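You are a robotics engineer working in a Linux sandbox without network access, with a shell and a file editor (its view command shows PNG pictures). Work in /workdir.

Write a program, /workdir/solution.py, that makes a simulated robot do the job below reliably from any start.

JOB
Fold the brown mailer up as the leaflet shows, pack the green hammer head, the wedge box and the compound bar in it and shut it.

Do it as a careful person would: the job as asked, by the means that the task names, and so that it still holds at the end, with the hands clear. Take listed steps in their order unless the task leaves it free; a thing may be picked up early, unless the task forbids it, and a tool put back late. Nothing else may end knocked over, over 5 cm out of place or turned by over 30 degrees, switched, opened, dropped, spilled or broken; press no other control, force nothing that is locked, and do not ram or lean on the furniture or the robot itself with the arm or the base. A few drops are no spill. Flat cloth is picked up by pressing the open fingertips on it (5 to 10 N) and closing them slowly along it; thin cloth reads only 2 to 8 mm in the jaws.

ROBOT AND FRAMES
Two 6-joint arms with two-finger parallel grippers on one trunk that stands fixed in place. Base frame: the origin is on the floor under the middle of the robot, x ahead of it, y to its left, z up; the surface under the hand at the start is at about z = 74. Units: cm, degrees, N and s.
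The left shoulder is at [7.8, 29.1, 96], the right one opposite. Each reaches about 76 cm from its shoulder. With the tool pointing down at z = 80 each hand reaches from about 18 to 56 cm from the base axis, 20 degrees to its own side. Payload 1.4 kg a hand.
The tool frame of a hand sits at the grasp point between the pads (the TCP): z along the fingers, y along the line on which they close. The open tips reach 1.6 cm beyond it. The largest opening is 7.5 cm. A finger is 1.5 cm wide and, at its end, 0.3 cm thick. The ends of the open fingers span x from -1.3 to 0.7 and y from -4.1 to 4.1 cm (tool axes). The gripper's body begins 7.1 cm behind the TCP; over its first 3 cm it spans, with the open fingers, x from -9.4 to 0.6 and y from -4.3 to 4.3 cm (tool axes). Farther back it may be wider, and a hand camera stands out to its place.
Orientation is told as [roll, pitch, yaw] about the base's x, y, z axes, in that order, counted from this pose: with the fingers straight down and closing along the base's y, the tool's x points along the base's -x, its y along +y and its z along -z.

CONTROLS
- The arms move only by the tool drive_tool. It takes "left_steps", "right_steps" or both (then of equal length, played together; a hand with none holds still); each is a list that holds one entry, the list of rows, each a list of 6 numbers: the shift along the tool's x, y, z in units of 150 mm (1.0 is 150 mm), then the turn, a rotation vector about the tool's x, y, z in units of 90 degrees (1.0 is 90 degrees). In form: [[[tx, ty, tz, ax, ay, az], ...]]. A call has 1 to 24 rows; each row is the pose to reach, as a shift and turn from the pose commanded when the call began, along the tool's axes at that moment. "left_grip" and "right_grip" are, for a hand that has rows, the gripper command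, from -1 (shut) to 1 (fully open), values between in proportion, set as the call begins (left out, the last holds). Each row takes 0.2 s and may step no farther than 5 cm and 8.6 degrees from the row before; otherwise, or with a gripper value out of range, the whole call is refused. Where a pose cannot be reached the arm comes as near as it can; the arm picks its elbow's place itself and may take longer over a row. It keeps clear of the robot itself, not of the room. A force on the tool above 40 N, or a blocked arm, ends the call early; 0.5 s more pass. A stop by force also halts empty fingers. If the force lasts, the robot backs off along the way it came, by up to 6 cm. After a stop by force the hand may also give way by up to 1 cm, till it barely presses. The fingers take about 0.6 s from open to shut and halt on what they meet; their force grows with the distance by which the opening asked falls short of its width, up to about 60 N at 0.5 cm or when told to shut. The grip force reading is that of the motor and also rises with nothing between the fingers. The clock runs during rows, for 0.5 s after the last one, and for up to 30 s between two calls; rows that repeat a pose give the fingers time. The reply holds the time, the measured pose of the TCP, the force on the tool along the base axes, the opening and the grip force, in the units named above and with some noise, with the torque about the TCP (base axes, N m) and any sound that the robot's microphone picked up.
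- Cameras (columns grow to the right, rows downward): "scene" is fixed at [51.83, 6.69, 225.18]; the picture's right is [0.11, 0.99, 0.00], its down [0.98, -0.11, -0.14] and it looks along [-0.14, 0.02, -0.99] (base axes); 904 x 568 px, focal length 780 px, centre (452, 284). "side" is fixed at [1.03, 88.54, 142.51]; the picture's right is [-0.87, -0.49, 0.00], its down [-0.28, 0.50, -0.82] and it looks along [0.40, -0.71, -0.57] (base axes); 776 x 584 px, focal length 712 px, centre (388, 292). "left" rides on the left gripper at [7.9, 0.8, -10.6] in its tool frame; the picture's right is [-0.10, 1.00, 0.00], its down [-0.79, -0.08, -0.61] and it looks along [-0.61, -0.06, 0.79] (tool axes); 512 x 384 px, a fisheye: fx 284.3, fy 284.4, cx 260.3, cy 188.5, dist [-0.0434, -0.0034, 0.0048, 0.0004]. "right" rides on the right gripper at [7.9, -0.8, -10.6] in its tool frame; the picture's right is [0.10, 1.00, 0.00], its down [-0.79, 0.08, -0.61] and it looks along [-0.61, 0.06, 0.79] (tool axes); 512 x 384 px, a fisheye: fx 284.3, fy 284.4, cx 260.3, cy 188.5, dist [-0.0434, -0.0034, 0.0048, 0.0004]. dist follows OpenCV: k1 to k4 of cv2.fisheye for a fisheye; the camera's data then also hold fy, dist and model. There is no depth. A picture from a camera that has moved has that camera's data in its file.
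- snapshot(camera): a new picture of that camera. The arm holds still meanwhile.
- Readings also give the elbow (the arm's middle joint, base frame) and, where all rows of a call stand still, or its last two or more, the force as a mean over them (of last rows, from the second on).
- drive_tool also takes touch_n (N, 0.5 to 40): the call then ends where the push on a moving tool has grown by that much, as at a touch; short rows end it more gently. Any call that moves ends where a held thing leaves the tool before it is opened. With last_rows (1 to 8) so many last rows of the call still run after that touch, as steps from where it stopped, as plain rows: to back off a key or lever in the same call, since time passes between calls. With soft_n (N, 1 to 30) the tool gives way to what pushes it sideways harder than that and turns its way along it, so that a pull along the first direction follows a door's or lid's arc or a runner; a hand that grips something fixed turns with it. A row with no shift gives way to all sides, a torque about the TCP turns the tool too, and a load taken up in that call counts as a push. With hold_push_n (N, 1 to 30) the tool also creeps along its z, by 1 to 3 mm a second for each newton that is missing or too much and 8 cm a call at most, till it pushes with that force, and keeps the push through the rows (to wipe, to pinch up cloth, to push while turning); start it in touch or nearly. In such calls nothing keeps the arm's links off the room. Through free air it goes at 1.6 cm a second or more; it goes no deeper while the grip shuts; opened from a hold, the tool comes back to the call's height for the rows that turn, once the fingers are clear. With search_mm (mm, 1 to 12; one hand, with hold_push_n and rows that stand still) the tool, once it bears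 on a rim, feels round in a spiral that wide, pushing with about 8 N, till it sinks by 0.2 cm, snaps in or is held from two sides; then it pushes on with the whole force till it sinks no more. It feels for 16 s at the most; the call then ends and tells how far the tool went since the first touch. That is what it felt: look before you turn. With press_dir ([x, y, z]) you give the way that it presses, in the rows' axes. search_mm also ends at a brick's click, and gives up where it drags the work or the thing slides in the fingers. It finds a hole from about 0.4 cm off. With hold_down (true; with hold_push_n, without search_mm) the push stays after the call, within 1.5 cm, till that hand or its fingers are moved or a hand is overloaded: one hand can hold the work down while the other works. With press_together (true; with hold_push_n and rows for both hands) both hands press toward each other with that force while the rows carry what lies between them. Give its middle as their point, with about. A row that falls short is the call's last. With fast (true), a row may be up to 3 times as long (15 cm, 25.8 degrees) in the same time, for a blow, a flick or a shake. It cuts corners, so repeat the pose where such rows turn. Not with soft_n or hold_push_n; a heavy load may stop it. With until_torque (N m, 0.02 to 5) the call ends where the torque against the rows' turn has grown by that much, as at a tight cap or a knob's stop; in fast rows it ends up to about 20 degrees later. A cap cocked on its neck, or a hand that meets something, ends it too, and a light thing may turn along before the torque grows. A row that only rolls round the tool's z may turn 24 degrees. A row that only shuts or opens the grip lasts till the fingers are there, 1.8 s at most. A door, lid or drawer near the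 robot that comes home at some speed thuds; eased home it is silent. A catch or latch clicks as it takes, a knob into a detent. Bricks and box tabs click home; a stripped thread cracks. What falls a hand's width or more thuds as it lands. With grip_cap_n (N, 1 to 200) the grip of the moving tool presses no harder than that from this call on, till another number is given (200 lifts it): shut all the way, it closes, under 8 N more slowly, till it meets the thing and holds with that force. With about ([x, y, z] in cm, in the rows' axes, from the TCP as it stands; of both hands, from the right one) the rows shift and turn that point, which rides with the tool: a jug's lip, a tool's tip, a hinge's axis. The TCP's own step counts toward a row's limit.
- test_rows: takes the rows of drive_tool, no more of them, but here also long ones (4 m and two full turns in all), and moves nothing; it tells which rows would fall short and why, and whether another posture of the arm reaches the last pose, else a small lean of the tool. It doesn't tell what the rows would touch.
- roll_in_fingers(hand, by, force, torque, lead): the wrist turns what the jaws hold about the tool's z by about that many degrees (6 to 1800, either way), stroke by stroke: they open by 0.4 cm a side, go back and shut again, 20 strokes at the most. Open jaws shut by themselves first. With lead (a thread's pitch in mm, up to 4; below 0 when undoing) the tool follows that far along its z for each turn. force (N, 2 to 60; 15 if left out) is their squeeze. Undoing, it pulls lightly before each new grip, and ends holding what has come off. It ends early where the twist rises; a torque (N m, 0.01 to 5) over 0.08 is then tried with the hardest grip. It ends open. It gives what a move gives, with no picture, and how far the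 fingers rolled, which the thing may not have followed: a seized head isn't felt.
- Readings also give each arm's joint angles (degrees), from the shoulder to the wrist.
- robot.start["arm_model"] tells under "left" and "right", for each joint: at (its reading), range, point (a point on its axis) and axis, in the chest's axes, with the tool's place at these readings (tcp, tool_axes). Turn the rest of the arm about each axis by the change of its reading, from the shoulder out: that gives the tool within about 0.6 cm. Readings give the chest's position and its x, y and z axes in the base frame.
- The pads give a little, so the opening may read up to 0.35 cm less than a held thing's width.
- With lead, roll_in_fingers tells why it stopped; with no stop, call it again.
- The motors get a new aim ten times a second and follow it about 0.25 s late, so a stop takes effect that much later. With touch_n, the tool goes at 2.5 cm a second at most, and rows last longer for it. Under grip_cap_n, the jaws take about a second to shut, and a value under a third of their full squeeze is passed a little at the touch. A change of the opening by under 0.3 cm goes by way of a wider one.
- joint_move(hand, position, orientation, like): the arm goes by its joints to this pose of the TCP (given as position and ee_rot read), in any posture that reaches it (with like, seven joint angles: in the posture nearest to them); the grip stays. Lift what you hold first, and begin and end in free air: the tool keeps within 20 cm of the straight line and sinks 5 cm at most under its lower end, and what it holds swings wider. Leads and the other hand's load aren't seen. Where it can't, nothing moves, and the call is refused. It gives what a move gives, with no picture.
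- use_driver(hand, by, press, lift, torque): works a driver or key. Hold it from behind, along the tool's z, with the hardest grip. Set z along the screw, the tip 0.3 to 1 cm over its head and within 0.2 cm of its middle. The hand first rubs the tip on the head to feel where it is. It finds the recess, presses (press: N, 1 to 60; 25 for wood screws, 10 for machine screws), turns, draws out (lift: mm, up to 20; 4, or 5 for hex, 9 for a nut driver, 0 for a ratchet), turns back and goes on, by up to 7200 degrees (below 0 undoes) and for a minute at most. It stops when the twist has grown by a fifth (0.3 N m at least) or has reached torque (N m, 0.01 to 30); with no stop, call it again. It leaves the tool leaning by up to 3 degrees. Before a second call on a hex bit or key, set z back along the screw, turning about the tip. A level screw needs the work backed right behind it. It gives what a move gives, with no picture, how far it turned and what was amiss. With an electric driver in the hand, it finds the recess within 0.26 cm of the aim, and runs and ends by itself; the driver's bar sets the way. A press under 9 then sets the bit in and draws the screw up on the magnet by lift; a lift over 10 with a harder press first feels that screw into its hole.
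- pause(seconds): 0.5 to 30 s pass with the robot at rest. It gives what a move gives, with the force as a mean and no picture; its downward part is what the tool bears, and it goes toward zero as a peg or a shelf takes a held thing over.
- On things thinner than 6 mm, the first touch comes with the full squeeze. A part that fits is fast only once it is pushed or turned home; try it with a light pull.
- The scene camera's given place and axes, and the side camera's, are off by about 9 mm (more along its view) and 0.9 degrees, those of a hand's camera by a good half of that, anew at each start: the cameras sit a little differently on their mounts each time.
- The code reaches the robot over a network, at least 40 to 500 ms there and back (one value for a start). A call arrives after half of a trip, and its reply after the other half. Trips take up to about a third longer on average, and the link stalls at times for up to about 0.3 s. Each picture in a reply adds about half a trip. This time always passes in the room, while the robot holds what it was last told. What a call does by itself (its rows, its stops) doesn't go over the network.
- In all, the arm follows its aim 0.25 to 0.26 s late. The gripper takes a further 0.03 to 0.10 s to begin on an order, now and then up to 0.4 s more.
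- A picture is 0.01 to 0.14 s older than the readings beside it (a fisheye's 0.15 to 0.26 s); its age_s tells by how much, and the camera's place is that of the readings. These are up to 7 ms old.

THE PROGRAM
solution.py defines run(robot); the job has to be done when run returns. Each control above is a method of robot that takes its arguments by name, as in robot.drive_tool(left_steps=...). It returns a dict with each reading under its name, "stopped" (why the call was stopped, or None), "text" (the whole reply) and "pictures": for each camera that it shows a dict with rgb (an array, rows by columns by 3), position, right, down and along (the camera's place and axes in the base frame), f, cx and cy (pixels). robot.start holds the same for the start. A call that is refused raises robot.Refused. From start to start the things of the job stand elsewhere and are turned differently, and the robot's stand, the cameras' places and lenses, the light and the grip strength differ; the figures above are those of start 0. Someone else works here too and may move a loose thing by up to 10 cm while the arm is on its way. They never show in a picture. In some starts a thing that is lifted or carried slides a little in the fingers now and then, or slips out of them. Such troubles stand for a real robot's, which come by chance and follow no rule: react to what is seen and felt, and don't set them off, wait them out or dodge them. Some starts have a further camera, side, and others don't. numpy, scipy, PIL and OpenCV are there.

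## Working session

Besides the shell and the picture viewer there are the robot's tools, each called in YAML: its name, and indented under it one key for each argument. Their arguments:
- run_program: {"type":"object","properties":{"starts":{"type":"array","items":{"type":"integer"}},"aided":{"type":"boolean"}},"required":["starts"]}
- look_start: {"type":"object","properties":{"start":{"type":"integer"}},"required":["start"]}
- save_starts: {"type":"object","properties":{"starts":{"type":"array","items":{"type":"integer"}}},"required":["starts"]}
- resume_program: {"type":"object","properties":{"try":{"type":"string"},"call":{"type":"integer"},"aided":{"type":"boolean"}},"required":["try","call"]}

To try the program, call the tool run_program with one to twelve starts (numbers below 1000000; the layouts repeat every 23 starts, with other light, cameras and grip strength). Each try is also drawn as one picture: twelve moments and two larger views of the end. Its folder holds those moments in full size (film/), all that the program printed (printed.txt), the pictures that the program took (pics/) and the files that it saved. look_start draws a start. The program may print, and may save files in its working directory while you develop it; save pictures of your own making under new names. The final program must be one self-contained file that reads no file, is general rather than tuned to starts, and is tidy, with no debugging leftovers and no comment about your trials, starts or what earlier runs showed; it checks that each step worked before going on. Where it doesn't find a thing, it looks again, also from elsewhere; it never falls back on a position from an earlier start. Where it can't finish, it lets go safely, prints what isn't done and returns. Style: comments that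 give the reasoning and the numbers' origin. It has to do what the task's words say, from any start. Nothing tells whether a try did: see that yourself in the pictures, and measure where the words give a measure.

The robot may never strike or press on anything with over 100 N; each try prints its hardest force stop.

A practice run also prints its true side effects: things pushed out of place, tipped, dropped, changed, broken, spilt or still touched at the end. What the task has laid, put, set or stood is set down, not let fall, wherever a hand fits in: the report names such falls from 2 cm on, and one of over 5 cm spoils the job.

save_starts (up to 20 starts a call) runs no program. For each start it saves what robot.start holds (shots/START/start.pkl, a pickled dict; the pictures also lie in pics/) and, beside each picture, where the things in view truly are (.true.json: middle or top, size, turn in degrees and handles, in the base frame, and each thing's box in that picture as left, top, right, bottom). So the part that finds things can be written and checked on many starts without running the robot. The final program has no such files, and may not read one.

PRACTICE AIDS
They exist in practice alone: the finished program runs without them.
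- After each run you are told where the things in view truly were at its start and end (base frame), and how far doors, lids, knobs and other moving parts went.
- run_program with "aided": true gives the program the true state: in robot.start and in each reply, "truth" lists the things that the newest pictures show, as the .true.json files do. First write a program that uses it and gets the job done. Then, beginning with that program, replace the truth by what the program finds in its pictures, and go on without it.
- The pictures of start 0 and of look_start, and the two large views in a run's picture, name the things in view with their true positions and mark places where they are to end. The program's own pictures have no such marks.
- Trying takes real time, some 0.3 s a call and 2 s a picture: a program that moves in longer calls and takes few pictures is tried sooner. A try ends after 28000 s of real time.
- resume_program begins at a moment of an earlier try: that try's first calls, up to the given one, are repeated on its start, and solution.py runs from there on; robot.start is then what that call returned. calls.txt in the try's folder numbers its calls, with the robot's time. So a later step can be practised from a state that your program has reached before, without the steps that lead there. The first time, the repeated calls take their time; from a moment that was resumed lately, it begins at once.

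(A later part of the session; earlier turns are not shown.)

```bash
cd /workdir && cat new/h_fold.py
```

```text
# ---- Folding ---------------------------------------------------------------------------------------------------------

# A pose beside the box, from which a hand goes round behind the lid.
BESIDE = (22, 0, 14), grip(45)


def locked(side, rim=82, liner=98):
    """The angles of a side that is rolled in. With the tabs home the rim stays a little short of square."""
    return {side + " wall": 90, side + " rim": rim, side + " liner": liner, side + " front ear": 90,
            side + " back ear": 90}


class Hands(Arranger):
    """Moves in the box's frame, and the hold on the front wall.

    For either hand, u points from the middle of the floor to that hand's side, so one description serves both ends
    of the box. The loose box slides at under 2 N, so one hand holds it while the other folds. `held` is the box's
    pose relative to the holding hand, and `sprung` the angle to which the front wall returns when let go."""

    held = None
    sprung = 75

    def frame(self, h):
        return turn(UP, self.box["yaw"]) * [-SIGN[h], 1, 1]

    def way(self, h, place, axes, force=ZERO, step=2.5, finger=0):
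        """A waypoint from the box's frame. With `finger`, place and force are those of a single fingertip that lies
        so many cm from the jaws' middle."""
        B = self.frame(h)
        arm, force = B @ axes[:, 1] * finger, B @ force
        return Way(self.centre + B @ place - arm, B @ axes * [1, -SIGN[h], 1], np.r_[force, np.cross(arm, force)], step)

    def go(self, h, *ways, **options):
        self.move({h: [self.way(h, *w) for w in ways]}, **options)

    def fly(self, h, *way):
        self.jump(h, self.way(h, *way))

    def lag(self, h):
        """By how much the fingertips fall short of their aim, in the box's frame."""
        return self.frame(h).T @ (self.aim[h].place - self.tip(h)[0])

    def insist(self, h, most, within=0.2, tries=3):
        """Work off the lag by adding the felt load, up to `most` N, to the command."""
        for _ in range(tries):
            if norm(self.lag(h)) < within:
                break
            force = self.load(h)
            force *= min(1, most / norm(force))
            self.move({h: [self.aim[h]._replace(wrench=np.r_[force, self.aim[h].wrench[3:]])]})
        return norm(self.lag(h))

    def trace(self, h, *ways, most=5, extra=ZERO, **options):
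        """Follow waypoints one by one, carrying the unforeseen part of the load (up to `most` N) over to the next,
        so that the soft arm stays on the path. Returns that extra force."""
        for way in ways:
            way = self.way(h, *way)
            self.move({h: [way._replace(wrench=way.wrench + np.r_[extra, ZERO])]}, **options)
            self.follow()
            extra = 0.3 * extra + 0.7 * (self.load(h) - way.wrench[:3])
            extra *= min(1, most / norm(extra))
        return extra

    def hold(self, h, u, v, axes, force=18, height=0.3):
        """Pin the card to the bench with shut fingertips; 18 N resist the 6 N or so that raising a wall takes."""
        p = vec(u, v, height)
        self.go(h, (p + 1.5 * UP, axes), (p + 0.8 * UP, axes), width=0)
        p = p + self.lag(h) * [1, 1, 0]
        self.go(h, (p, axes, ZERO, 0.4), (p, axes, -2 * UP), (p, axes, -force * UP))

    def lift(self, h, by=8):
        p, R = self.aim[h][:2]
        self.move({h: [Way(p, R), Way(p + by * UP, R)]})

    def pinch(self, h, angle, force=0, moment=0, r=2.5):
        """The waypoint for jaws across the front wall, r cm up it, while it stands at `angle`. They press down with
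        `force` and bend the wall inward with `moment`. The wrist leans outward to leave room for the other hand."""
        place = np.interp(r, [2.5, 12], [5, 7]), -6.15 - r * cos(angle), 0.14 + r * sin(angle)
        way = self.way(h, place, grip(28, min(90 - angle, 22), 0), -force * UP)
        return way._replace(wrench=way.wrench + np.r_[ZERO, self.frame("right") @ (-moment * U)])

    def take_front(self, h):
        """Pinch the front wall with this hand. One layer of card reads about 0.2 cm."""
        if self.pincher == h:
            return
        if self.pincher:
            self.let_go()
            self.see()
        angle = self.box["front"]
        self.expect({"front": 86})
        self.jump(h, self.pinch(h, 82, r=12))
        self.move({h: [self.pinch(h, angle, r=8.5)]}, width=7, rest=1, grip_cap_n=200)
        self.move({h: [self.pinch(h, angle)]})
        self.go(h, width=0, rest=1)
        self.move({h: [self.pinch(h, 86, 2, 6)]})
        require(0.08 < self.opening(h) < 0.7, "the fingers missed the front wall")
        self.pincher, self.sprung = h, max(angle, 74)

    def let_go(self, angle=87):
        """Release the front wall, if it is held, and slide the jaws off it upward."""
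        if h := self.pincher:
            self.follow()
            self.pincher = self.held = None
            self.expect({"front": self.sprung})
            self.move({h: [self.pinch(h, angle)]})
            self.move({h: [self.pinch(h, angle)] * 2 + [self.pinch(h, 87, r=12)]}, width=4.5)

    def bring(self, h, *pose):
        """Slide the box by its front wall to a station and end with hand h holding it. A box that is turned far from
        that hand is carried by the other, whose wrist reaches it better."""
        goal = self.station(*pose)
        if not self.lies_at(goal, 1.8, 3):
            skew = wrap(self.box["yaw"] + 90)
            carrier = h if SIGN[h] * skew < 10 else OTHER[h]
            self.take_front(carrier)
            self.box.update(zip(POSE, goal))
            self.held = None
            self.move({carrier: [self.pinch(carrier, 85)]})
            self.insist(carrier, 4, 0.7, 2)
        self.take_front(h)

    def anchor(self, h, *pose):
        """Hold the box down at a station with 13 N and look where it has come to lie."""
        self.bring(h, *pose)
        self.move({h: [self.pinch(h, 87, 13, 6)]})
        self.see()
        p, R = self.tip(h)
        self.held = turn(UP, -self.box["yaw"]) @ (self.centre - p), self.box["yaw"] - heading(R[:, 1])

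    def follow(self):
        """Let the belief go along with the holding hand, which gives way when the other one pushes."""
        if self.held:
            (offset, twist), (p, R) = self.held, self.tip(self.pincher)
            yaw = wrap(heading(R[:, 1]) + twist)
            self.box.update(zip(POSE, [*(p + turn(UP, yaw) @ offset)[:2], yaw]))


class Walls(Hands):
    """Erects the tray: front wall, back wall, ears and sides.

    A crease yields at about 38 N cm along the box and 21 N cm across it; the forces below are these moments over the
    finger's lever. It also springs back: bent to 90 degrees it rests at 45, bent to 140 at about 75, and it takes
    170 to rest at 90. So each crease is bent as far beyond square as there is room for."""

    def nip(self, h):
        """Lift the flat front wall's edge, under which no finger fits. One finger pins the floor just inside the
        crease; the other closes against the wall's cut edge and swings up about the first by 35 degrees. Two such
        bites leave the edge about 2 cm up."""

        def at(angle, force=0, share=1.05, z=0, step=2.5, shove=0):
            R = turn(U, 2.2 - angle) @ grip(camera=0)
            inner = np.sign(R[1, 1]) * width
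            place = vec(4, -5.75, CARD + z) + shift - R[:, 1] * inner * (1 - share)
            return place, R, vec(0, shove, -force), step, inner * (share - 0.5)

        width, shift, lifted = 7.5, ZERO, 0
        self.fly(h, *at(0, z=6))
        for squeeze in (20, 20, 26, 16):
            self.go(h, at(0, z=1.5), at(0, z=0.8), width=width, grip_cap_n=200)
            shift = self.lag(h) * [1, 1, 0]
            self.go(h, at(0, step=0.4), at(0, 18, 0.77))
            self.go(h, *[at(0, 18, share) for share in (0.8, 0.82, 0.85, 0.9)], width=5.2, grip_cap_n=squeeze)
            width = self.opening(h)
            self.go(h, *[at(angle, 18, shove=angle / 10) for angle in (4, 12, 20, 28, 35)])
            # The wall is 6.7 cm high: jaws that have closed much further have slipped off its edge.
            lifted += self.opening(h) > 5.7
            self.note("nip", width, h)
            width = 7.5
            self.go(h, at(35, 18), at(21, 12, 1), at(8, 6, 1), at(8), at(4, z=1.5), width=width, grip_cap_n=200)
            if lifted == 2:
                break
        self.lift(h, 4)

    def raise_front(self):
        """Hook one finger under the lifted edge and push the front wall upright while the left hand pins the floor."""

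        def at(angle, force, push, bite=2):
            """The finger reaches `bite` cm past the edge and pushes `push` degrees above the level."""
            edge = vec(4, -6.15 - 6.7 * cos(angle), 6.7 * sin(angle))
            return edge + bite * vec(0, sin(lean), -cos(lean)), R, force * vec(0, cos(push), sin(push)), 1, 3

        h, holder = "right", grip(35, 0, 0)
        if self.box["front"] < 14:
            self.lay_out(self.front_station())
            self.expect({"front": 16})
            self.nip(h)
            self.see()
        # This is close to the trunk: lean toward it only as far as leaves 1.6 cm.
        for lean in (22, 18, 14, 10):
            R = grip(28, lean, 0)
            way = self.way(h, (4, -14, 0.6), R, finger=3)
            if trunk_gap(arm_balls(h, joints_for(h, *self.between(h, way, way, 0)), 6)) > 1.6:
                break
        self.note("lean", lean)
        self.expect({"front": 52})
        self.fly(h, (4, -14, 6), R, ZERO, 2.5, 3)
        self.fly("left", (4, 1.5, 6), holder)
        self.hold("left", 4, 1.5, holder)
        self.go(h, ((4, -14, 1.5), R, ZERO, 2, 3), ((4, -14, 0.6), R, ZERO, 0.5, 3), width=6)
        self.insist(h, 2, 0.25, 2)
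        self.go(h, ((4, -11.9, 0.5), R, self.aim[h].wrench[2] * UP + 2 * V, 0.7, 3))
        self.note("down", h)
        brace = self.aim["left"]._replace(wrench=self.aim["left"].wrench + np.r_[self.frame(h) @ (-4 * V), ZERO])
        self.move({h: [self.way(h, *at(*x)) for x in ((22, 5, 30), (30, 6, 35), (40, 6, 33))], "left": [brace]})
        self.note("hooked", h)
        self.trace(h, at(52, 6, 27), at(66, 6.5, 18), at(80, 7, 10), at(92, 7.5, -3), most=3.5)
        self.note("up", h)
        self.go(h, at(80, 4, 10), at(60, 1, 20), at(35, 0, 0, 1))
        self.lift("left", 9)
        self.park("left")
        self.lift(h, 5)
        self.park(h)

    def front_station(self):
        """Where the blank is to lie: both hands reach the front wall, and that (13 cm from the middle) is on the
        bench."""
        return self.station(max(40, self.edge + 15), -4, -86, 2)

    def crease_front(self):
        """Bend the front wall inward till the roots of its ears meet the floor, at about 140 degrees."""
        h = "left"
        self.bring(h, 36, -3, -84)
        self.move({h: [self.pinch(h, angle, 6, 38) for angle in stages(90, 143, 7)]})
        self.note("over", h)
        self.move({h: [self.pinch(h, 110, 3, 15), self.pinch(h, 85)]})
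        self.let_go()
        self.park(h)

    def tilt(self, h, angle):
        """Lift the box by its front wall, so that it tips about the end of the strip on the holding hand's side."""
        way, B = self.pinch(h, 85), self.frame(h)
        R, pivot = B @ turn(V, angle) @ B.T, self.centre + B @ (24.5 * U)
        self.move({h: [way, Way(pivot + R @ (way.place - pivot), R @ way.axes)]})

    def behind(self, angle, r=20.2, share=1, out=0):
        """Shut fingertips under or behind the back wall and lid, r cm from the crease, pushing with `share` of what
        bends it. The wrist's leans keep the gripper's body off the lid and its joints in range. Past 133 degrees the
        push grows, as the ears begin to bear on the floor."""
        R = grip(*blend(angle, {10: (58, 0, -90, 5), 50: (58, 0, -90, -5), 90: (58, 0, -85, -18),
                                112: (38, -25, -45, -8), 130: (15, -22, -28, 0), 155: (10, -8, -25, 0)}))
        along, normal = vec(0, cos(angle), sin(angle)), vec(0, -sin(angle), cos(angle))
        gap = np.interp(angle, [0, 15, 90, 150], [-0.4, 1.2, 0.5, 0.2])
        place = vec(np.interp(angle, [20, 80, 120], [6.5, 5.5, 4]) + out, 6.15, 0.14) + r * along - gap * normal
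        return place, R, share * np.interp(angle, [133, 160], [38, 66]) / r * normal, 1.8

    def raise_back(self):
        """Tip the blank, slip the right fingers under the lid, pin the floor and swing lid and back wall up as one.
        The box is turned by 20 degrees so that the right hand gets behind it."""
        at, steep = self.behind, grip(12, 12, 0)
        place, R = at(0)[:2]
        self.bring("left", 37, -3, -110)
        self.see()
        self.fly("right", place + (8, 0, 8), R)
        self.tilt("left", 7)
        self.go("right", (place + (6, 0, 1.2), R), (place + (5, 0, 0), R, ZERO, 0.6), width=0)
        self.note("before", "right")
        self.go("right", (place + self.lag("right")[2] * UP, R, ZERO, 1))
        self.note("under", "right")
        self.let_go()
        self.expect({"back": 3})
        self.see("right")
        self.expect({"back": 30})
        self.fly("left", (1, -0.5, 12), steep)
        self.go("left", width=0, rest=1)
        self.hold("left", 1, 0.5, steep)
        self.go("right", at(8, share=0.5), *[at(angle) for angle in stages(8, 82, 10)])
        self.note("up", "right")
        self.go("right", at(70, share=0.6), at(58, share=0.3), at(42, share=0), at(42, share=0, out=12))
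        self.lift("left", 9)
        self.park(*SIGN)

    def crease_back(self):
        """Push the lid over, slide down onto the back wall and bend that as far as it goes. The left hand pins the
        side strip, out of the lid's way."""
        at, flat, angle = self.behind, grip(34, 5, -150), self.box["back"]
        if not self.lies_at((37, -4, -111), 4.5, 8):
            self.bring("left", 37, -3, -110)
            self.let_go()
            self.see()
        self.expect({"back": 79})
        self.fly("left", (16, -0.5, 10), flat)
        self.hold("left", 15, -0.5, flat, 20)
        holding = self.aim["left"]
        self.fly("right", *at(angle - 6, share=0, out=12))
        self.go("right", at(angle - 6, share=0), at(max(angle, 70), share=0.6), at(85), at(100), at(112, 17),
                at(120, 13), width=0)
        self.move({"left": [holding._replace(wrench=holding.wrench + np.r_[self.frame("left") @ (4 * V), ZERO])]})
        self.trace("right", at(122, 10), at(118, 8, 0.8), at(114, 6.5, 0.7), at(112, 5.3, 0.6), at(112, 5.3, 0.6))
        self.trace("right", *[at(a, 5.3) for a in stages(112, 158, 10)], at(158, 5.3))
        self.note("over", "right")
        easing = (145, 5.3, 0.6), (128, 5.3, 0.5), (112, 5.3, 0.3), (100, 5.5, 0.1), (80, 6, 0), (80, 6, 0, 14)
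        self.move({"left": [holding], "right": [self.way("right", *at(*x)) for x in easing]})
        self.park("right")
        self.lift("left", 9)
        self.park("left")

    def ear(self, h, end, to=147):
< truncated lines 300-509 >
        self.park(h)
        # Two clicks tell that it is locked, and so does a side that stands square by itself and gives no further.
        if self.clicks > 1 or wall > 85 and roll > 170:
            self.sprung = 86
            self.fast.update(locked(h))


class Lid(Walls):
    """Folds the wings and the tuck flap and shuts the lid."""

    def on_lid(self, lid, u, s, out=0):
        """The point s cm up the lid and `out` cm outside it, with the lid `lid` degrees from upright."""
        return vec(u, 6.15, 6.85) + turn(U, lid) @ (0, out, s)

    def lean(self):
        """The lid's angle from upright. A lean of the back wall counts 1.55 times, (6.7 + 12) / 12, at the lid's
        end."""
        return self.box["lid"] + 1.55 * (self.box["back"] - 90)

    def swing_wing(self, h, to=105):
        """Pinch a wing and turn it forward about its crease as far as the wrist goes; it springs back to about 55."""

        def at(angle, moment=0, out=0):
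            R = grip(42, 0, 0, angle)
            way = self.way(h, self.on_lid(0, 9.2, 7.6) + turn(UP, -angle) @ (3.4 * U) - out * R[:, 2], R)
            return way._replace(wrench=np.r_[ZERO, SIGN[h] * moment * UP])

        self.jump(h, at(0, out=7))
        self.move({h: [at(0, out=6), at(0)]}, width=7.5, grip_cap_n=200)
        self.go(h, width=0, rest=2)
        self.move({h: [at(a, 22) for a in stages(0, to, 8)]})
        self.note("swung", h)
        self.move({h: [at(to - 20, 12), at(58)]})
        self.move({h: [at(58)] * 2 + [at(58, out=7)]}, width=5)
        self.note("let", h)

    def squeeze_wing(self, h):
        """Fold a wing flat onto the lid, so that it rests square and will pass inside the side wall. With one finger
        behind the lid, the other pushes the wing round; then the jaws close on both."""
        R = grip(66, 0, 0, 8)
        rest = self.box["lid"] + 2 * (self.box["back"] - 90)

        def at(angle, width=6.8, share=1):
            force, lean = blend(angle, {50: (0, 0), 75: (2, 1), 100: (4.5, -1), 130: (4.5, -3)})
            along, normal = vec(cos(angle), -sin(angle), 0), vec(-sin(angle), -cos(angle), 0)
            push = force * share * vec(normal[0], min(normal[1], 0), 0)
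            return self.on_lid(rest + lean, 9.2,
                               6.8) + 4.4 * along - 0.3 * normal + width / 2 * turn(UP, -8) @ V, R, push, 1.5

        self.fly(h, at(50)[0] + (6, 0, 1), R)
        self.go(h, at(50), at(70), width=6.8, grip_cap_n=200)
        self.trace(h, at(85), at(100), most=3)
        self.note("w100", h)
        self.trace(h, at(113, 6), at(125, 6), width=6, most=3)
        self.trace(h, at(130, 4), width=4, most=3)
        self.note("w125", h)
        self.go(h, (self.on_lid(rest - 2, 6.4, 6.8, -0.6), R, -2 * U, 1), width=1, rest=3)
        self.note("w165", h)
        place = at(100, 6.5)[0]
        self.go(h, at(130, 5, 0), (place, R), (place + (8, 0, 2), R), width=6.5)
        self.note("winged", h)

    def fold_wing(self, h):
        self.anchor(OTHER[h], 38, 0, -90)
        if self.lean() < -4:
            self.prop(h)
            self.unprop(h)
        if self.box[h + " wing"] < 35:
            self.expect({h + " wing": 55})
            self.swing_wing(h)
            self.see()
            require(self.box[h + " wing"] > 35, "the wing slipped out of the fingers")
        self.expect({h + " wing": 91})
        self.squeeze_wing(h)
        self.park(h)

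    def bend_flap(self, h, to=70):
        """Pinch the tuck flap and bend it, so that it rests at about 38 degrees and can be pushed from above."""

        def at(angle, moment=0, out=0):
            R = grip(55, angle, 0)
            way = self.way(h, self.on_lid(-3 - angle / 14, 4, 12) + turn(U, angle) @ (3 * UP) - out * R[:, 2], R)
            return way._replace(wrench=np.r_[self.frame(h) @ (moment / 10 * V), self.frame("right") @ (moment * U)])

        self.anchor(OTHER[h], 38, 0, -90)
        self.expect({"flap": 38})
        self.jump(h, at(0, out=9))
        self.move({h: [at(0, out=8), at(0)]}, width=7.5)
        self.go(h, width=0, rest=2)
        self.move({h: [at(a, 32) for a in stages(0, to, 8)]})
        self.note("flap", h)
        self.move({h: [at(to - 20, 16), at(to / 2)]})
        self.move({h: [at(to / 2)] * 2 + [at(to / 2, out=9)]}, width=5)
        self.park(h)
        self.let_go()
        self.park(*SIGN)

    def backstop(self, force=0, out=0):
        """Shut fingertips behind the back wall, which keep the box from sliding away while it is shut."""
        return vec(3 + 4 * out, 7 + min(out, 1.5), 5 + out), grip(58, 0, -90, -4), -force * V

    def straddled(self, h):
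        """The angles of lid and flap, reckoned from the two fingertips that lie on them."""
        (p, R), B = self.tip(h), self.frame(h)
        tips = [B.T @ (p + s * self.opening(h) / 2 * R[:, 1] - self.centre) - self.on_lid(0, 0, 0) for s in (1, -1)]
        front, back = sorted(tips, key=lambda tip: tip[1])
        lid = wrap(heading(back[1:]) - 90)
        flap = turn(U, -lid) @ front - 12 * UP
        return lid, wrap(heading(flap[1:]) - 90)

    def tuck(self, h):
        """Bring the lid down to 66 degrees with one finger on it and the other on the flap. The flap has to be bent
        by 101 degrees to pass inside the front wall, and meets the wings at 115."""

        def at(lid, flap, width=7.2):
            """The front finger on the flap, with the force that balances the springs of both creases (0.52 and 1.05
            N cm per degree, up to their yield). `excess` is the moment about the lid's crease that a push square to
            the flap has too much."""
            lid = max(lid, min(open_lid, 52))
            r = np.interp(flap, [70, 105], [4.8, 4.2])
            R, moment = turn(U, lid + flap), np.clip(0.52 * (flap - open_flap), 0, 21.5)
            excess = moment * (r + 12 * cos(flap)) / r - np.clip(1.05 * (lid - open_lid), 0, 42)
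            # The hand turns with the lid; pads that had to slide on the card would hold it back.
            lean = max(np.interp(lid + flap, [60, 115], [0, -20]), lid - 42)
            if flap < 100:
                force = R @ vec(0, -moment / r, -excess / (12 * sin(flap)))
            else:
                force = -moment / r * R @ V + excess / 8 * turn(U, lid) @ V
            axes = grip(np.interp(lid + flap, [50, 130], [50, 25]), lean, 0)
            return self.on_lid(lid, 0, 12) + R @ (0, 0.45, r), axes, force, 1.2, -width / 2 * np.sign(axes[1, 1])

        open_lid, open_flap = self.lean(), self.box["flap"]
        self.expect({"lid": 37, "flap": 62})
        place, *rest = at(open_lid, open_flap)
        self.fly(h, place + (2, -1, 3.5 + 3 * (open_lid > 20)), *rest)
        self.go(h, width=7.2, rest=2)
        bent = [open_flap + share * (92 - open_flap) for share in (0, 0.07, 0.22, 0.44, 0.72, 1)]
        self.go(h, at(open_lid, bent[0]), at(open_lid / 2 + 8, bent[1]), at(15, bent[2]))
        extra = self.trace(h, at(21, bent[3]), at(22, bent[4]), at(22, bent[5]), at(22, 97), most=4)
        self.note("s1", self.frame(h).T @ extra, h)
        extra = self.trace(h, at(23, 102, 6), width=6, most=4, extra=extra)
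        self.note("s1", self.frame(h).T @ extra, h)
        for push, lids in ((1, (30, 38)), (2.5, (44, 51, 56, 62, 66))):
            self.go(OTHER[h], self.backstop(push))
            for lid in lids:
                extra = self.trace(h, at(lid, 106, 6), most=6, extra=extra)
                felt, flap = self.straddled(h)
                # The flap lies about 5 degrees beyond what is felt, by the fingertip's thickness.
                extra = extra + self.frame(h) @ (0.1 * (104 - flap) * V)
                self.note("s2", lid, felt, flap, self.frame(h).T @ extra, h)
                require(lid < 51 or felt > 32 and flap < 116, "a wing does not go in")
                require(lid != 51 or flap > 96, "the flap does not bend far enough")

    def shut(self):
        """Tuck the flap in, unless it is in already, and press the lid home with about 10 N."""

        def press(lid, lean, force, width=7.5, out=0.3):
            axes = grip(22, lean, 0)
            return self.on_lid(lid, 0, 6.6, out), axes, -force * UP, 0.5, width / 2 * np.sign(axes[1, 1])

        h, lid = "right", self.lean()
        self.fly("left", *BESIDE)
        self.go("left", self.backstop(out=4), self.backstop(out=1), width=0)
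        if lid > 58 and self.box["flap"] > 80:
            place, *rest = press(lid, 0, 0)
            self.fly(h, place + 7 * UP, *rest)
            self.go("left", self.backstop())
            self.go(h, (place + UP, rest[0], ZERO, 2, rest[-1]), (place, *rest), width=7.5)
        else:
            self.tuck(h)
            for force in (8, 10, 12):
                self.move({h: [self.way(h, *press(72, 6, force, 6))], "left": [self.way("left", *self.backstop())]})
                if self.straddled(h)[0] > 64:
                    break
        self.note("s4", h)
        self.expect({"back": 91, "lid": 91, "flap": 88})
        self.go(h, press(77, -4, 9), press(83, -12, 10), press(90, -12, 11), width=7.5, rest=2)
        self.note("s5", h)
        self.lift(h, 5)
        self.go("left", self.backstop(out=4))


class Folder(Lid):
    """The job from beginning to end. `goal` is the step in hand."""

    goal = "find the mailer and the three things"

    def pack(self, name):
        """Carry a thing to the box, lift it over the side wall (7 cm high), set it down in its place and look at it."""
        self.set_aside(name)
        grasp, R = self.pick(name, [25]), grip(0, 25)
        h = grasp.hand
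        u = -SIGN[h] * THINGS[name].slot
        spot = self.centre + self.frame(h) @ (21, -1.5, 0)
        beside = Grasp(h, spot, wrap(self.box["yaw"] + 90 - bearing(h, spot)), 25, 0)
        self.move({h: [clasp(Grasp(h, *(a + (b - a) * t for a, b in zip(grasp[1:], beside[1:]))), 3.3)
                       for t in np.linspace(0, 1, 7)]})
        self.go(h, ((17, -1.5, 9), R), ((u, -1.5, 9), R), ((u, 0, 7.5), R), ((u, 0.2, 2.5), R))
        self.note("over", h)
        self.put(h, name, self.way(h, (u, 0.2, 0.6), R))
        self.go(h, ((u, -4, 12), R), ((u, -4.5, 16), grip(0, 12)))
        span = np.arange(-13, 13, 0.25)
        score, x, y, yaw = search_thing(self.shoot(h), THINGS[name], self.box["x"] + span, self.box["y"] + span,
                                        self.free)
        self.note("inside", name, score, x, y, yaw)
        self.go(h, ((22, -4.5, 16), R))
        require(score > 0.3, f"the {name} is not seen in the mailer")
        self.things[name] = vec(x, y, TABLE), yaw

    def packed(self, name):
        """Whether a thing was last seen between the walls."""
        return (abs((self.things[name][0] - self.centre) @ self.frame("right")) < (9.5, 6, 1)).all()

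    def retreat(self):
        """Set down what is carried, take the pressure off, open the jaws and draw both hands clear."""
        self.expect({"front": self.sprung} if self.pincher else {})
        self.pincher = self.held = None
        for h in SIGN:
            if self.jaws[h] == 0 and self.opening(h) > 1.5:
                p, R = self.tip(h)
                with suppress(Trouble):
                    self.move({h: [Way(vec(*p[:2], TABLE + 0.7), R, step=1)]})
            p, R = self.tip(h)
            for away in (6 * UP - 8 * R[:, 2], -5 * R[:, 2], 4 * UP)[:3 * (p[2] < 93)]:
                with suppress(Trouble):
                    self.move({h: [Way(p, R)]})
                    self.move({h: [Way(p, R), Way(p, R), Way(p + away, R)]}, width=7 * (self.opening(h) > 0.08),
                              grip_cap_n=200)
                    break
        self.park(*SIGN)

    def achieve(self, goal, done, action, *arguments):
        """Do an action until a look shows that it is `done`, five times at most."""
        self.goal = goal
        for tries in range(5):
            if done(tries):
                return
            try:
                action(*arguments)
            except Trouble as trouble:
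                print(f"Trouble with the step '{goal}': {trouble}.")
                self.retreat()
                for name in THINGS.keys() & arguments:
                    self.seek(name)
            if "front" in self.fast:
                self.find_blank()
            else:
                self.see()
        require(done(5), "five tries did not do it")

    def bend(self, least, panels, action, *arguments):
        """Work creases until they rest above `least` degrees; each further try settles for a degree less."""
        self.achieve("fold the " + " and the ".join(panels),
                     lambda tries: min(self.box[name] for name in panels) > least - tries, action, *arguments)

    def prepare(self):
        """Calibrate, clear the work place and lay the blank there with its front wall toward the robot."""
        self.calibrate(LEANS)
        self.survey()
        for name in THINGS:
            self.achieve(f"clear the {name} away", lambda tries: self.aside(*self.things[name]), self.set_aside, name)
        self.achieve("slide the mailer to where both hands reach it", lambda tries: self.lies_at(self.front_station()),
                     self.lay_out, tuple(self.front_station()))
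        # A second round of views ties the calibration to the place where the folding is done.
        self.calibrate(LEANS[1::2])

    def erect(self):
        """The leaflet's first steps. The limits lie some 10 to 20 degrees under where a good fold comes to rest."""
        self.bend(30, ["front"], self.raise_front)
        self.bend(62, ["front"], self.crease_front)
        self.bend(18, ["back"], self.raise_back)
        self.bend(65, ["back"], self.crease_back)
        for h in SIGN:
            self.bend(62, [h + " back ear", h + " front ear"], self.fold_ears, h)
        self.achieve("lock the first side", lambda tries: len(self.loose_sides()) < 2, self.lock_side)
        self.achieve("lock the second side", lambda tries: not self.loose_sides(), self.lock_side)
        self.let_go()
        self.see()

    def close(self):
        """The leaflet's last steps: wings, flap and lid. A wing under 87 degrees would land on the rim."""
        if self.box["lid"] < 22:
            for h in SIGN:
                self.bend(88.5, [h + " wing"], self.fold_wing, h)
            self.bend(29, ["flap"], self.bend_flap, "right")
        if self.pincher:
            self.let_go()
            self.see()
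        self.goal = "shut the lid"
        self.shut()

    def is_shut(self):
        """Whether the lid lies level to 4 degrees with the hands off it; only a flap that is tucked in holds it so."""
        return self.box["back"] + self.box["lid"] > 176 and self.box["flap"] > 75

    def job(self):
        self.prepare()
        self.erect()
        for name in THINGS:
            self.achieve(f"pack the {name}", lambda tries: self.packed(name), self.pack, name)
        self.achieve("shut the lid", lambda tries: self.is_shut(), self.close)
```

```bash
cd /workdir && sed -n 298,515p new/h_fold.py
```

```text
    def ear(self, h, end, to=147):
        """Sweep a back ear (end 1) or front ear (end -1) round its crease into the box, with shut fingertips 4.3 cm
        from the crease. The wrist turns on the way so that the gripper clears the lid and the holding hand."""

        def at(angle, force=2):
            along, normal = vec(cos(angle), -end * sin(angle), 0), vec(-sin(angle), -end * cos(angle), 0)
            leans = {-40: (38, -4, -90), 0: (42, -12, -90), 35: (42, -3, -115), 70: (30, 16, -148),
                     130: (26, 26, -163)} if end > 0 else {-10: (25, 18, -150), 55: (33, 18, -148), 125: (35, 4, -157)}
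            z = blend(angle, {-15: 1.3, 50: 1.9, 147: 1.6}) if end > 0 else 2.8
            return vec(10, 6.15 * end, z) + 4.3 * along - 0.55 * normal, grip(*blend(angle, leans)), force * normal, 1.5

        first = at(-50 if end > 0 else -35, 0)
        self.fly(h, first[0] + (9, -2, 6), first[1])
        self.go(h, (first[0] + (6, 0, 2), first[1]), first, at(-35, 0), at(-15, 0), width=0)
        self.trace(h, *[at(a) for a in stages(0, to, 15)], at(to), most=4)
        self.note("ear", h)
        self.go(h, at(to - 22, 1), at(to - 47, 0), ((15, 0, 6), at(55)[1]), ((20, 0, 9), at(55)[1]))
        self.follow()

    def fold_ears(self, h):
        self.anchor(OTHER[h], 40, -SIGN[h] / 2, -90)
        for end, name in ((1, h + " back ear"), (-1, h + " front ear")):
            if self.box[name] < 62:
                self.expect({name: 78})
                self.ear(h, end)
        self.park(h)

    def on_side(self, wall, roll=0, width=6.8, share=1):
        """The waypoint for one fingertip on the outside of the liner, with the outer wall at `wall` degrees and rim
        and liner bent by `roll` together. This one contact raises the wall first and then rolls the strip over.

        The tables go by the liner's direction. The first gives the fingertip's distance from the card and from the
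        liner's crease; the second the wrist's two leans, and the push with its direction."""

        def along(angle):
            return vec(cos(angle), 0, sin(angle))

        total = wall + roll
        top = min(90, max(roll / 2, 1.5 * roll - 60))
        gap, r = blend(total, {0: (0, 3.7), 20: (0.45, 3.7), 90: (0.45, 3.7), 180: (0.2, 3.6), 215: (0.2, 3.8),
                               240: (0.2, 4.9), 270: (0.2, 5.4)})
        place = vec(10.32, -1,
                    0.14) + 6.7 * along(wall) + 0.68 * along(wall + top) + r * along(total) - gap * along(total + 90)
        side, pitch, force, push = blend(total, {0: (58, 8, 2.5, 90), 25: (58, 16, 2.5, 115), 50: (51, 25, 2.5, 140),
                                                 90: (40, 25, 2.5, 180), 105: (37, 25, 5.5, 200),
                                                 145: (28, 25, 6, 238), 180: (20, 25, 6, 255), 225: (8, 25, 7.5, 272),
                                                 250: (0, 25, 6, 270), 270: (0, 25, 0, 270)})
        return place, grip(side) @ turn(V, -pitch), share * force * along(push), 1.3, width / 2

    def raise_side(self, h, wall, roll):
        """Stand a side wall up against the ears and begin to roll its strip over."""
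        at, holder = self.on_side, OTHER[h]
        if wall < 15:
            # The holding hand tips the box, which lifts this strip's end by 3.8 cm; the fingers slip under it.
            R, anchored = at(0)[1], self.aim[holder]
            self.fly(h, (27, -1, 7), R)
            self.tilt(holder, 4.5)
            self.go(h, ((27, -1, 2.2), R), ((26, -1, 1.1), R, ZERO, 0.5), ((22.5, -1, 1.1), R, ZERO, 1), width=0)
            self.note("under", h)
            self.move({holder: [Way(*anchored[:2]), anchored]})
            self.follow()
            self.go(h, *[at(angle, width=0) for angle in stages(0, 45, 9)])
            wall, roll = 50, 0
        else:
            place, R, *rest = at(wall, roll, share=0)
            place = place + 1.5 * vec(sin(wall + roll), 0, -cos(wall + roll))
            self.go(h, width=6.8, rest=1, grip_cap_n=200)
            self.fly(h, place - 9 * R[:, 2], R, *rest)
            self.go(h, (place, R, *rest))
        self.go(h, *[at(angle, roll) for angle in stages(min(wall, 85), 90, 10)], width=6.8)
        self.note("up", h)
        self.trace(h, *[at(90, angle) for angle in stages(roll, 55, 14)])
        self.note("half", h)

    def catch_side(self, h, wall):
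        """Stand up again a side that was rolled over and has sprung open. Its liner now points inward, so the outer
        finger pushes the wall while the inner one comes over the liner."""

        def at(angle, side, force=2, width=7.5):
            place = vec(10.32, -1, 0.14) + turn(V, -angle) @ (np.interp(side, [20, 40], [4.8, 5.5]), 0, -0.3)
            return place, grip(side) @ turn(V, -25), force * turn(V, -angle) @ UP, 1.3, -width / 2

        place, R, *rest = at(wall - 14, 57, 0)
        self.go(h, width=7.5, rest=1, grip_cap_n=200)
        self.fly(h, place - 9 * R[:, 2], R, *rest)
        self.go(h, (place, R, *rest),
                *[at(angle, np.interp(angle, [60, 90], [57, 42])) for angle in stages(wall - 5, 90, 10)])
        self.note("up", h)
        self.straighten(h)
        self.go(h, at(90, 45, 2, 4.8), width=4.8)
        self.trace(h, at(90, 35, 2, 4.8), at(90, 25, 2, 4.8), most=3)
        self.note("caught", h)

    def behind_lid(self, angle, force=0, out=0, step=2.5):
        return vec(7.5 + out, 6.65 + 11 * cos(angle), 11 * sin(angle)), grip(58), -force * V, step

    def prop(self, h):
        """Push the open lid upright from behind, and the back wall with it."""
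        at = self.behind_lid
        self.expect({"back": 89})
        self.fly(h, *BESIDE)
        self.go(h, at(64, out=12), at(62), at(72), at(91, 1, step=0.7), width=0)
        self.note("propped", h)

    def unprop(self, h):
        self.go(h, self.behind_lid(76, step=0.7), self.behind_lid(70, out=12), BESIDE)

    def straighten(self, h):
        """Square up the front and back walls while hand h presses its side against their ears.

        Walls that lean out by over 5 degrees tip their ears up, and the rim cannot close over them. The side's
        pressure holds the ears by friction, so the other hand is free to prop the back wall up and take the front
        wall again. Once the other side is locked, it holds the walls by itself."""
        holder = OTHER[h]
        if self.fast.get(holder + " liner"):
            return
        self.sprung = 82
        self.let_go(89)
        self.note("free", h)
        self.prop(holder)
        self.unprop(holder)
        self.note("unpropped", h)
        self.see(h)
        self.take_front(holder)
        self.move({holder: [self.pinch(holder, 89, 10, 10)]})
        self.note("retaken", h)

    def crease_rim(self, h):
        """Press with both fingertips close to the rim. Pushing on the liner's middle bends mostly the second crease,
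        but the tabs only reach the floor if the first one is near square too."""

        def at(force, lean=10):
            return (8.6, -1, 7.1), grip(lean) @ turn(V, -25), vec(-2.5, 0, -force), 1, -1.25

        def level(width):
            place, _, *rest = self.on_side(90, 80, width, 0.7)
            return place, at(0, 3)[1], *rest

        self.go(h, self.on_side(90, 60, 2.5), width=2.5)
        self.note("two", h)
        self.go(h, at(9, 18))
        self.note("crease 9", h)
        self.go(h, at(14))
        self.note("crease 14", h)
        self.go(h, at(18))
        self.note("crease 18", h)
        self.go(h, level(2.5))
        self.note("back", h)
        self.go(h, level(6), self.on_side(90, 95, 6), width=6)
        self.note("level", h)

    def roll_in(self, h, first):
        """Push the liner down into the box while the outer finger closes in behind the wall."""
        at = self.on_side
        self.trace(h, *[at(90, angle, 4.8) for angle in stages(first, 128, 11)], width=4.8)
        self.note("128", h)
        self.trace(h, at(90, 143, 4), at(90, 150, 4), width=4)
        self.note("down", h)

    def latch(self, h):
        """Pinch wall, ears and liner together (three layers, 0.85 cm) and drag the liner down until both tabs click."""
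        at = self.on_side
        self.expect(locked(h))
        self.go(h, at(90, 160, 2.8), at(90, 170, 1.8), at(90, 180, 1), width=0, grip_cap_n=200, rest=3)
        self.note("shut", h)
        place, R = self.aim[h][:2]
        for squeeze, force in ((10, 8), (10, 14), (14, 20)):
            if self.clicks < 2 and 0.6 < self.opening(h) < 1.4:
                self.move({h: [Way(place - 0.2 * UP, R, np.r_[-force * UP, ZERO])]}, width=0, grip_cap_n=squeeze)
                self.note("pressed", force, h)
        self.move({h: [Way(place, R)]})
        self.move({h: [Way(place, R), Way(place, R), Way(place + 9 * UP, R)]}, width=6, grip_cap_n=200)

    def press_rim(self, h):
        """Press on the rim of a side that stands rolled in but has not clicked."""

        def at(height, force=0, step=2.5):
            return (8.4, -0.5, height), grip(64, 0, 0, 8), -force * UP, step

        self.fly(h, *at(12))
        self.go(h, at(8.5), at(7.3, step=0.4), width=0, grip_cap_n=200)
        self.note("on rim", h)
        for force in (8, 14, 20, 26):
            if self.clicks < 2:
                self.go(h, at(7.3, force))
                self.note("rim", force, h)
        self.go(h, at(7.3), at(12))

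    def loose_sides(self):
        return [h for h in ("right", "left") if not self.fast.get(h + " liner")]

    def lock_side(self):
        """Lock one side, going on from the state that it is in. A side that still lies flat goes first: once locked
        it holds the walls, which helps one that has sprung open."""
        h = min(self.loose_sides(), key=lambda side: self.box[side + " wall"] > 15)
        self.anchor(OTHER[h], 38, -SIGN[h] / 2, -90)
        wall, roll = self.box[h + " wall"], self.box[h + " rim"] + self.box[h + " liner"]
        self.clicks = 0
        if wall > 75 and roll > 155:
            self.press_rim(h)
        else:
            if roll < 50:
                self.expect(locked(h, 42, 10))
                self.raise_side(h, wall, roll)
                self.straighten(h)
                self.crease_rim(h)
            else:
                self.expect(locked(h, 45, 70))
                self.catch_side(h, wall)
            self.roll_in(h, 95 if roll < 50 else 110)
            self.latch(h)
        self.park(h)
        # Two clicks tell that it is locked, and so does a side that stands square by itself and gives no further.
        if self.clicks > 1 or wall > 85 and roll > 170:
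            self.sprung = 86
            self.fast.update(locked(h))
```

View /workdir/runs/081_start2002/film.png

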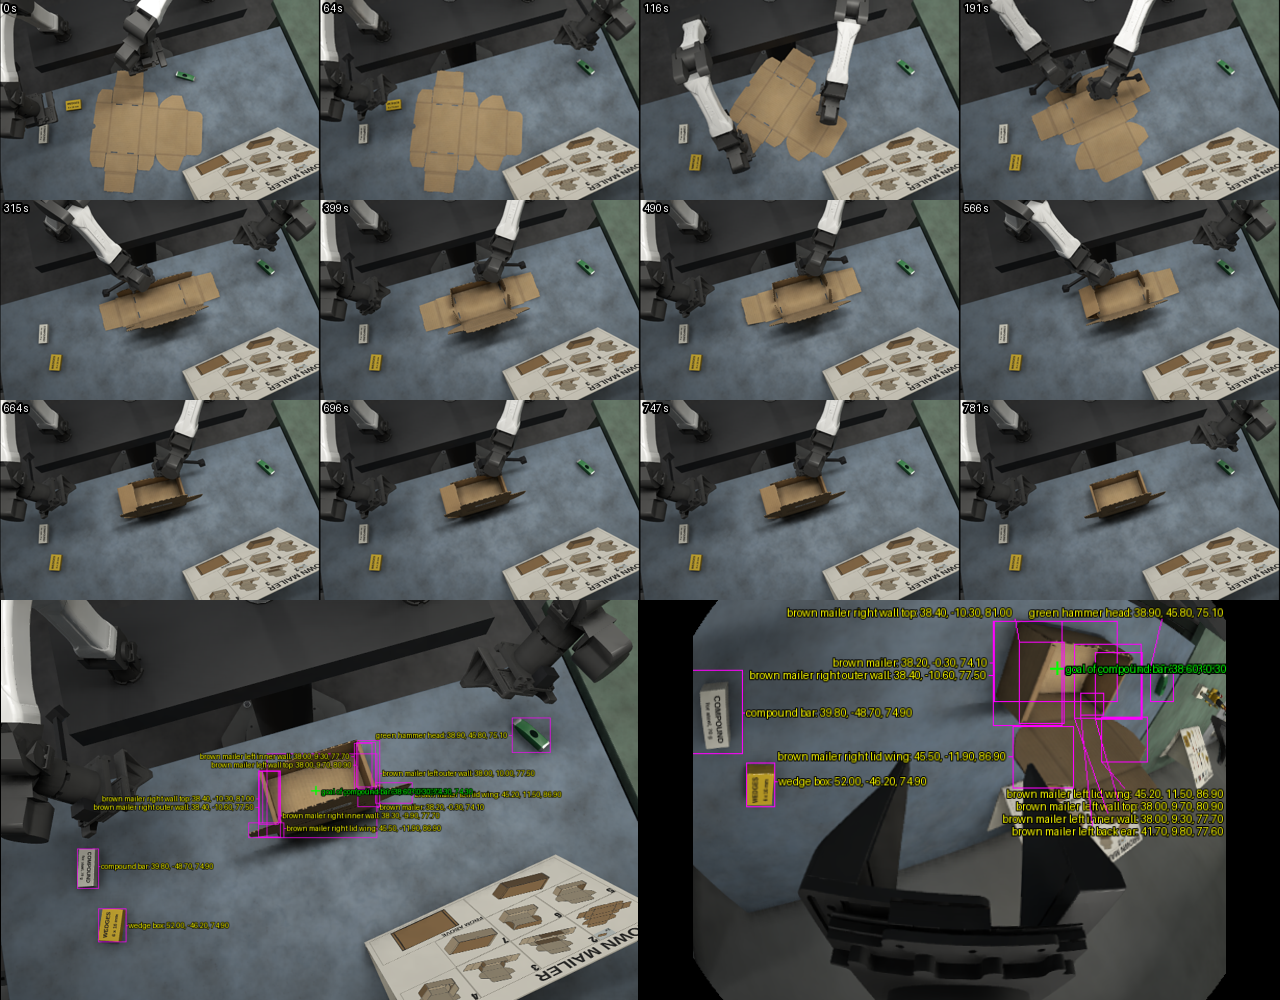

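```bash
cd /workdir && for s in 2002 4004; do echo == $s; wc -l runs/081_start$s/calls.txt; grep -n -i "click" runs/081_start$s/calls.txt | cut -c1-250; tail -3 runs/081_start$s/calls.txt | cut -c1-300; done
```

```text
== 2002
682 runs/081_start2002/calls.txt
680 777.2 s drive_tool
681 779.8 s drive_tool
682 781.2 s joint_move
== 4004
714 runs/081_start4004/calls.txt
712 768.5 s snapshot
713 768.6 s snapshot
714 768.6 s snapshot
```

```bash
cd /workdir && cat mk.py && cat sm.py && python3 mk.py Folder "d.job()" && wc -l solution.py
```

```text
"""mk.py CLASS body [run call]"""
import sys,glob,pickle,base64
st=''
if len(sys.argv)>3:
    S=pickle.load(open(glob.glob('runs/'+sys.argv[3])[0]+'/shots.pkl','rb'))['states'];st='STATE=%r\n'%base64.b64encode([z for n,t,z in S if n==int(sys.argv[4])][-1])
open('solution.py','w').write(''.join(open(f).read() for f in sorted(glob.glob('new/[a-y]_*.py')))+'\nBASE=%s\n'%sys.argv[1]+open('dev2.py').read()+st+'\nL,R="left","right"\ndef exp(d):\n    %s\n'%sys.argv[2])
"""sm.py RUN : the steps tried, troubles and oddities"""
import sys,glob,re
for d in sorted(glob.glob('runs/%s*'%sys.argv[1]),key=lambda d:int(d.split('start')[1])):
    L=open(d+'/notes.txt').read().split('\n');steps=[l.split(' ',1)[1] for l in L if l.startswith('#')]
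    print('==',d[5:],'repeats:',[(s,steps.count(s)) for s in dict.fromkeys(steps) if steps.count(s)>1])
    for l in L:
        if l.startswith('#'): tag=l[:22]
        if re.search(r'Trouble|FAIL|again|!|REFUSED|>> (?!heard: click, click)',l): print('  ',tag,l[:170])
2172 solution.py
```

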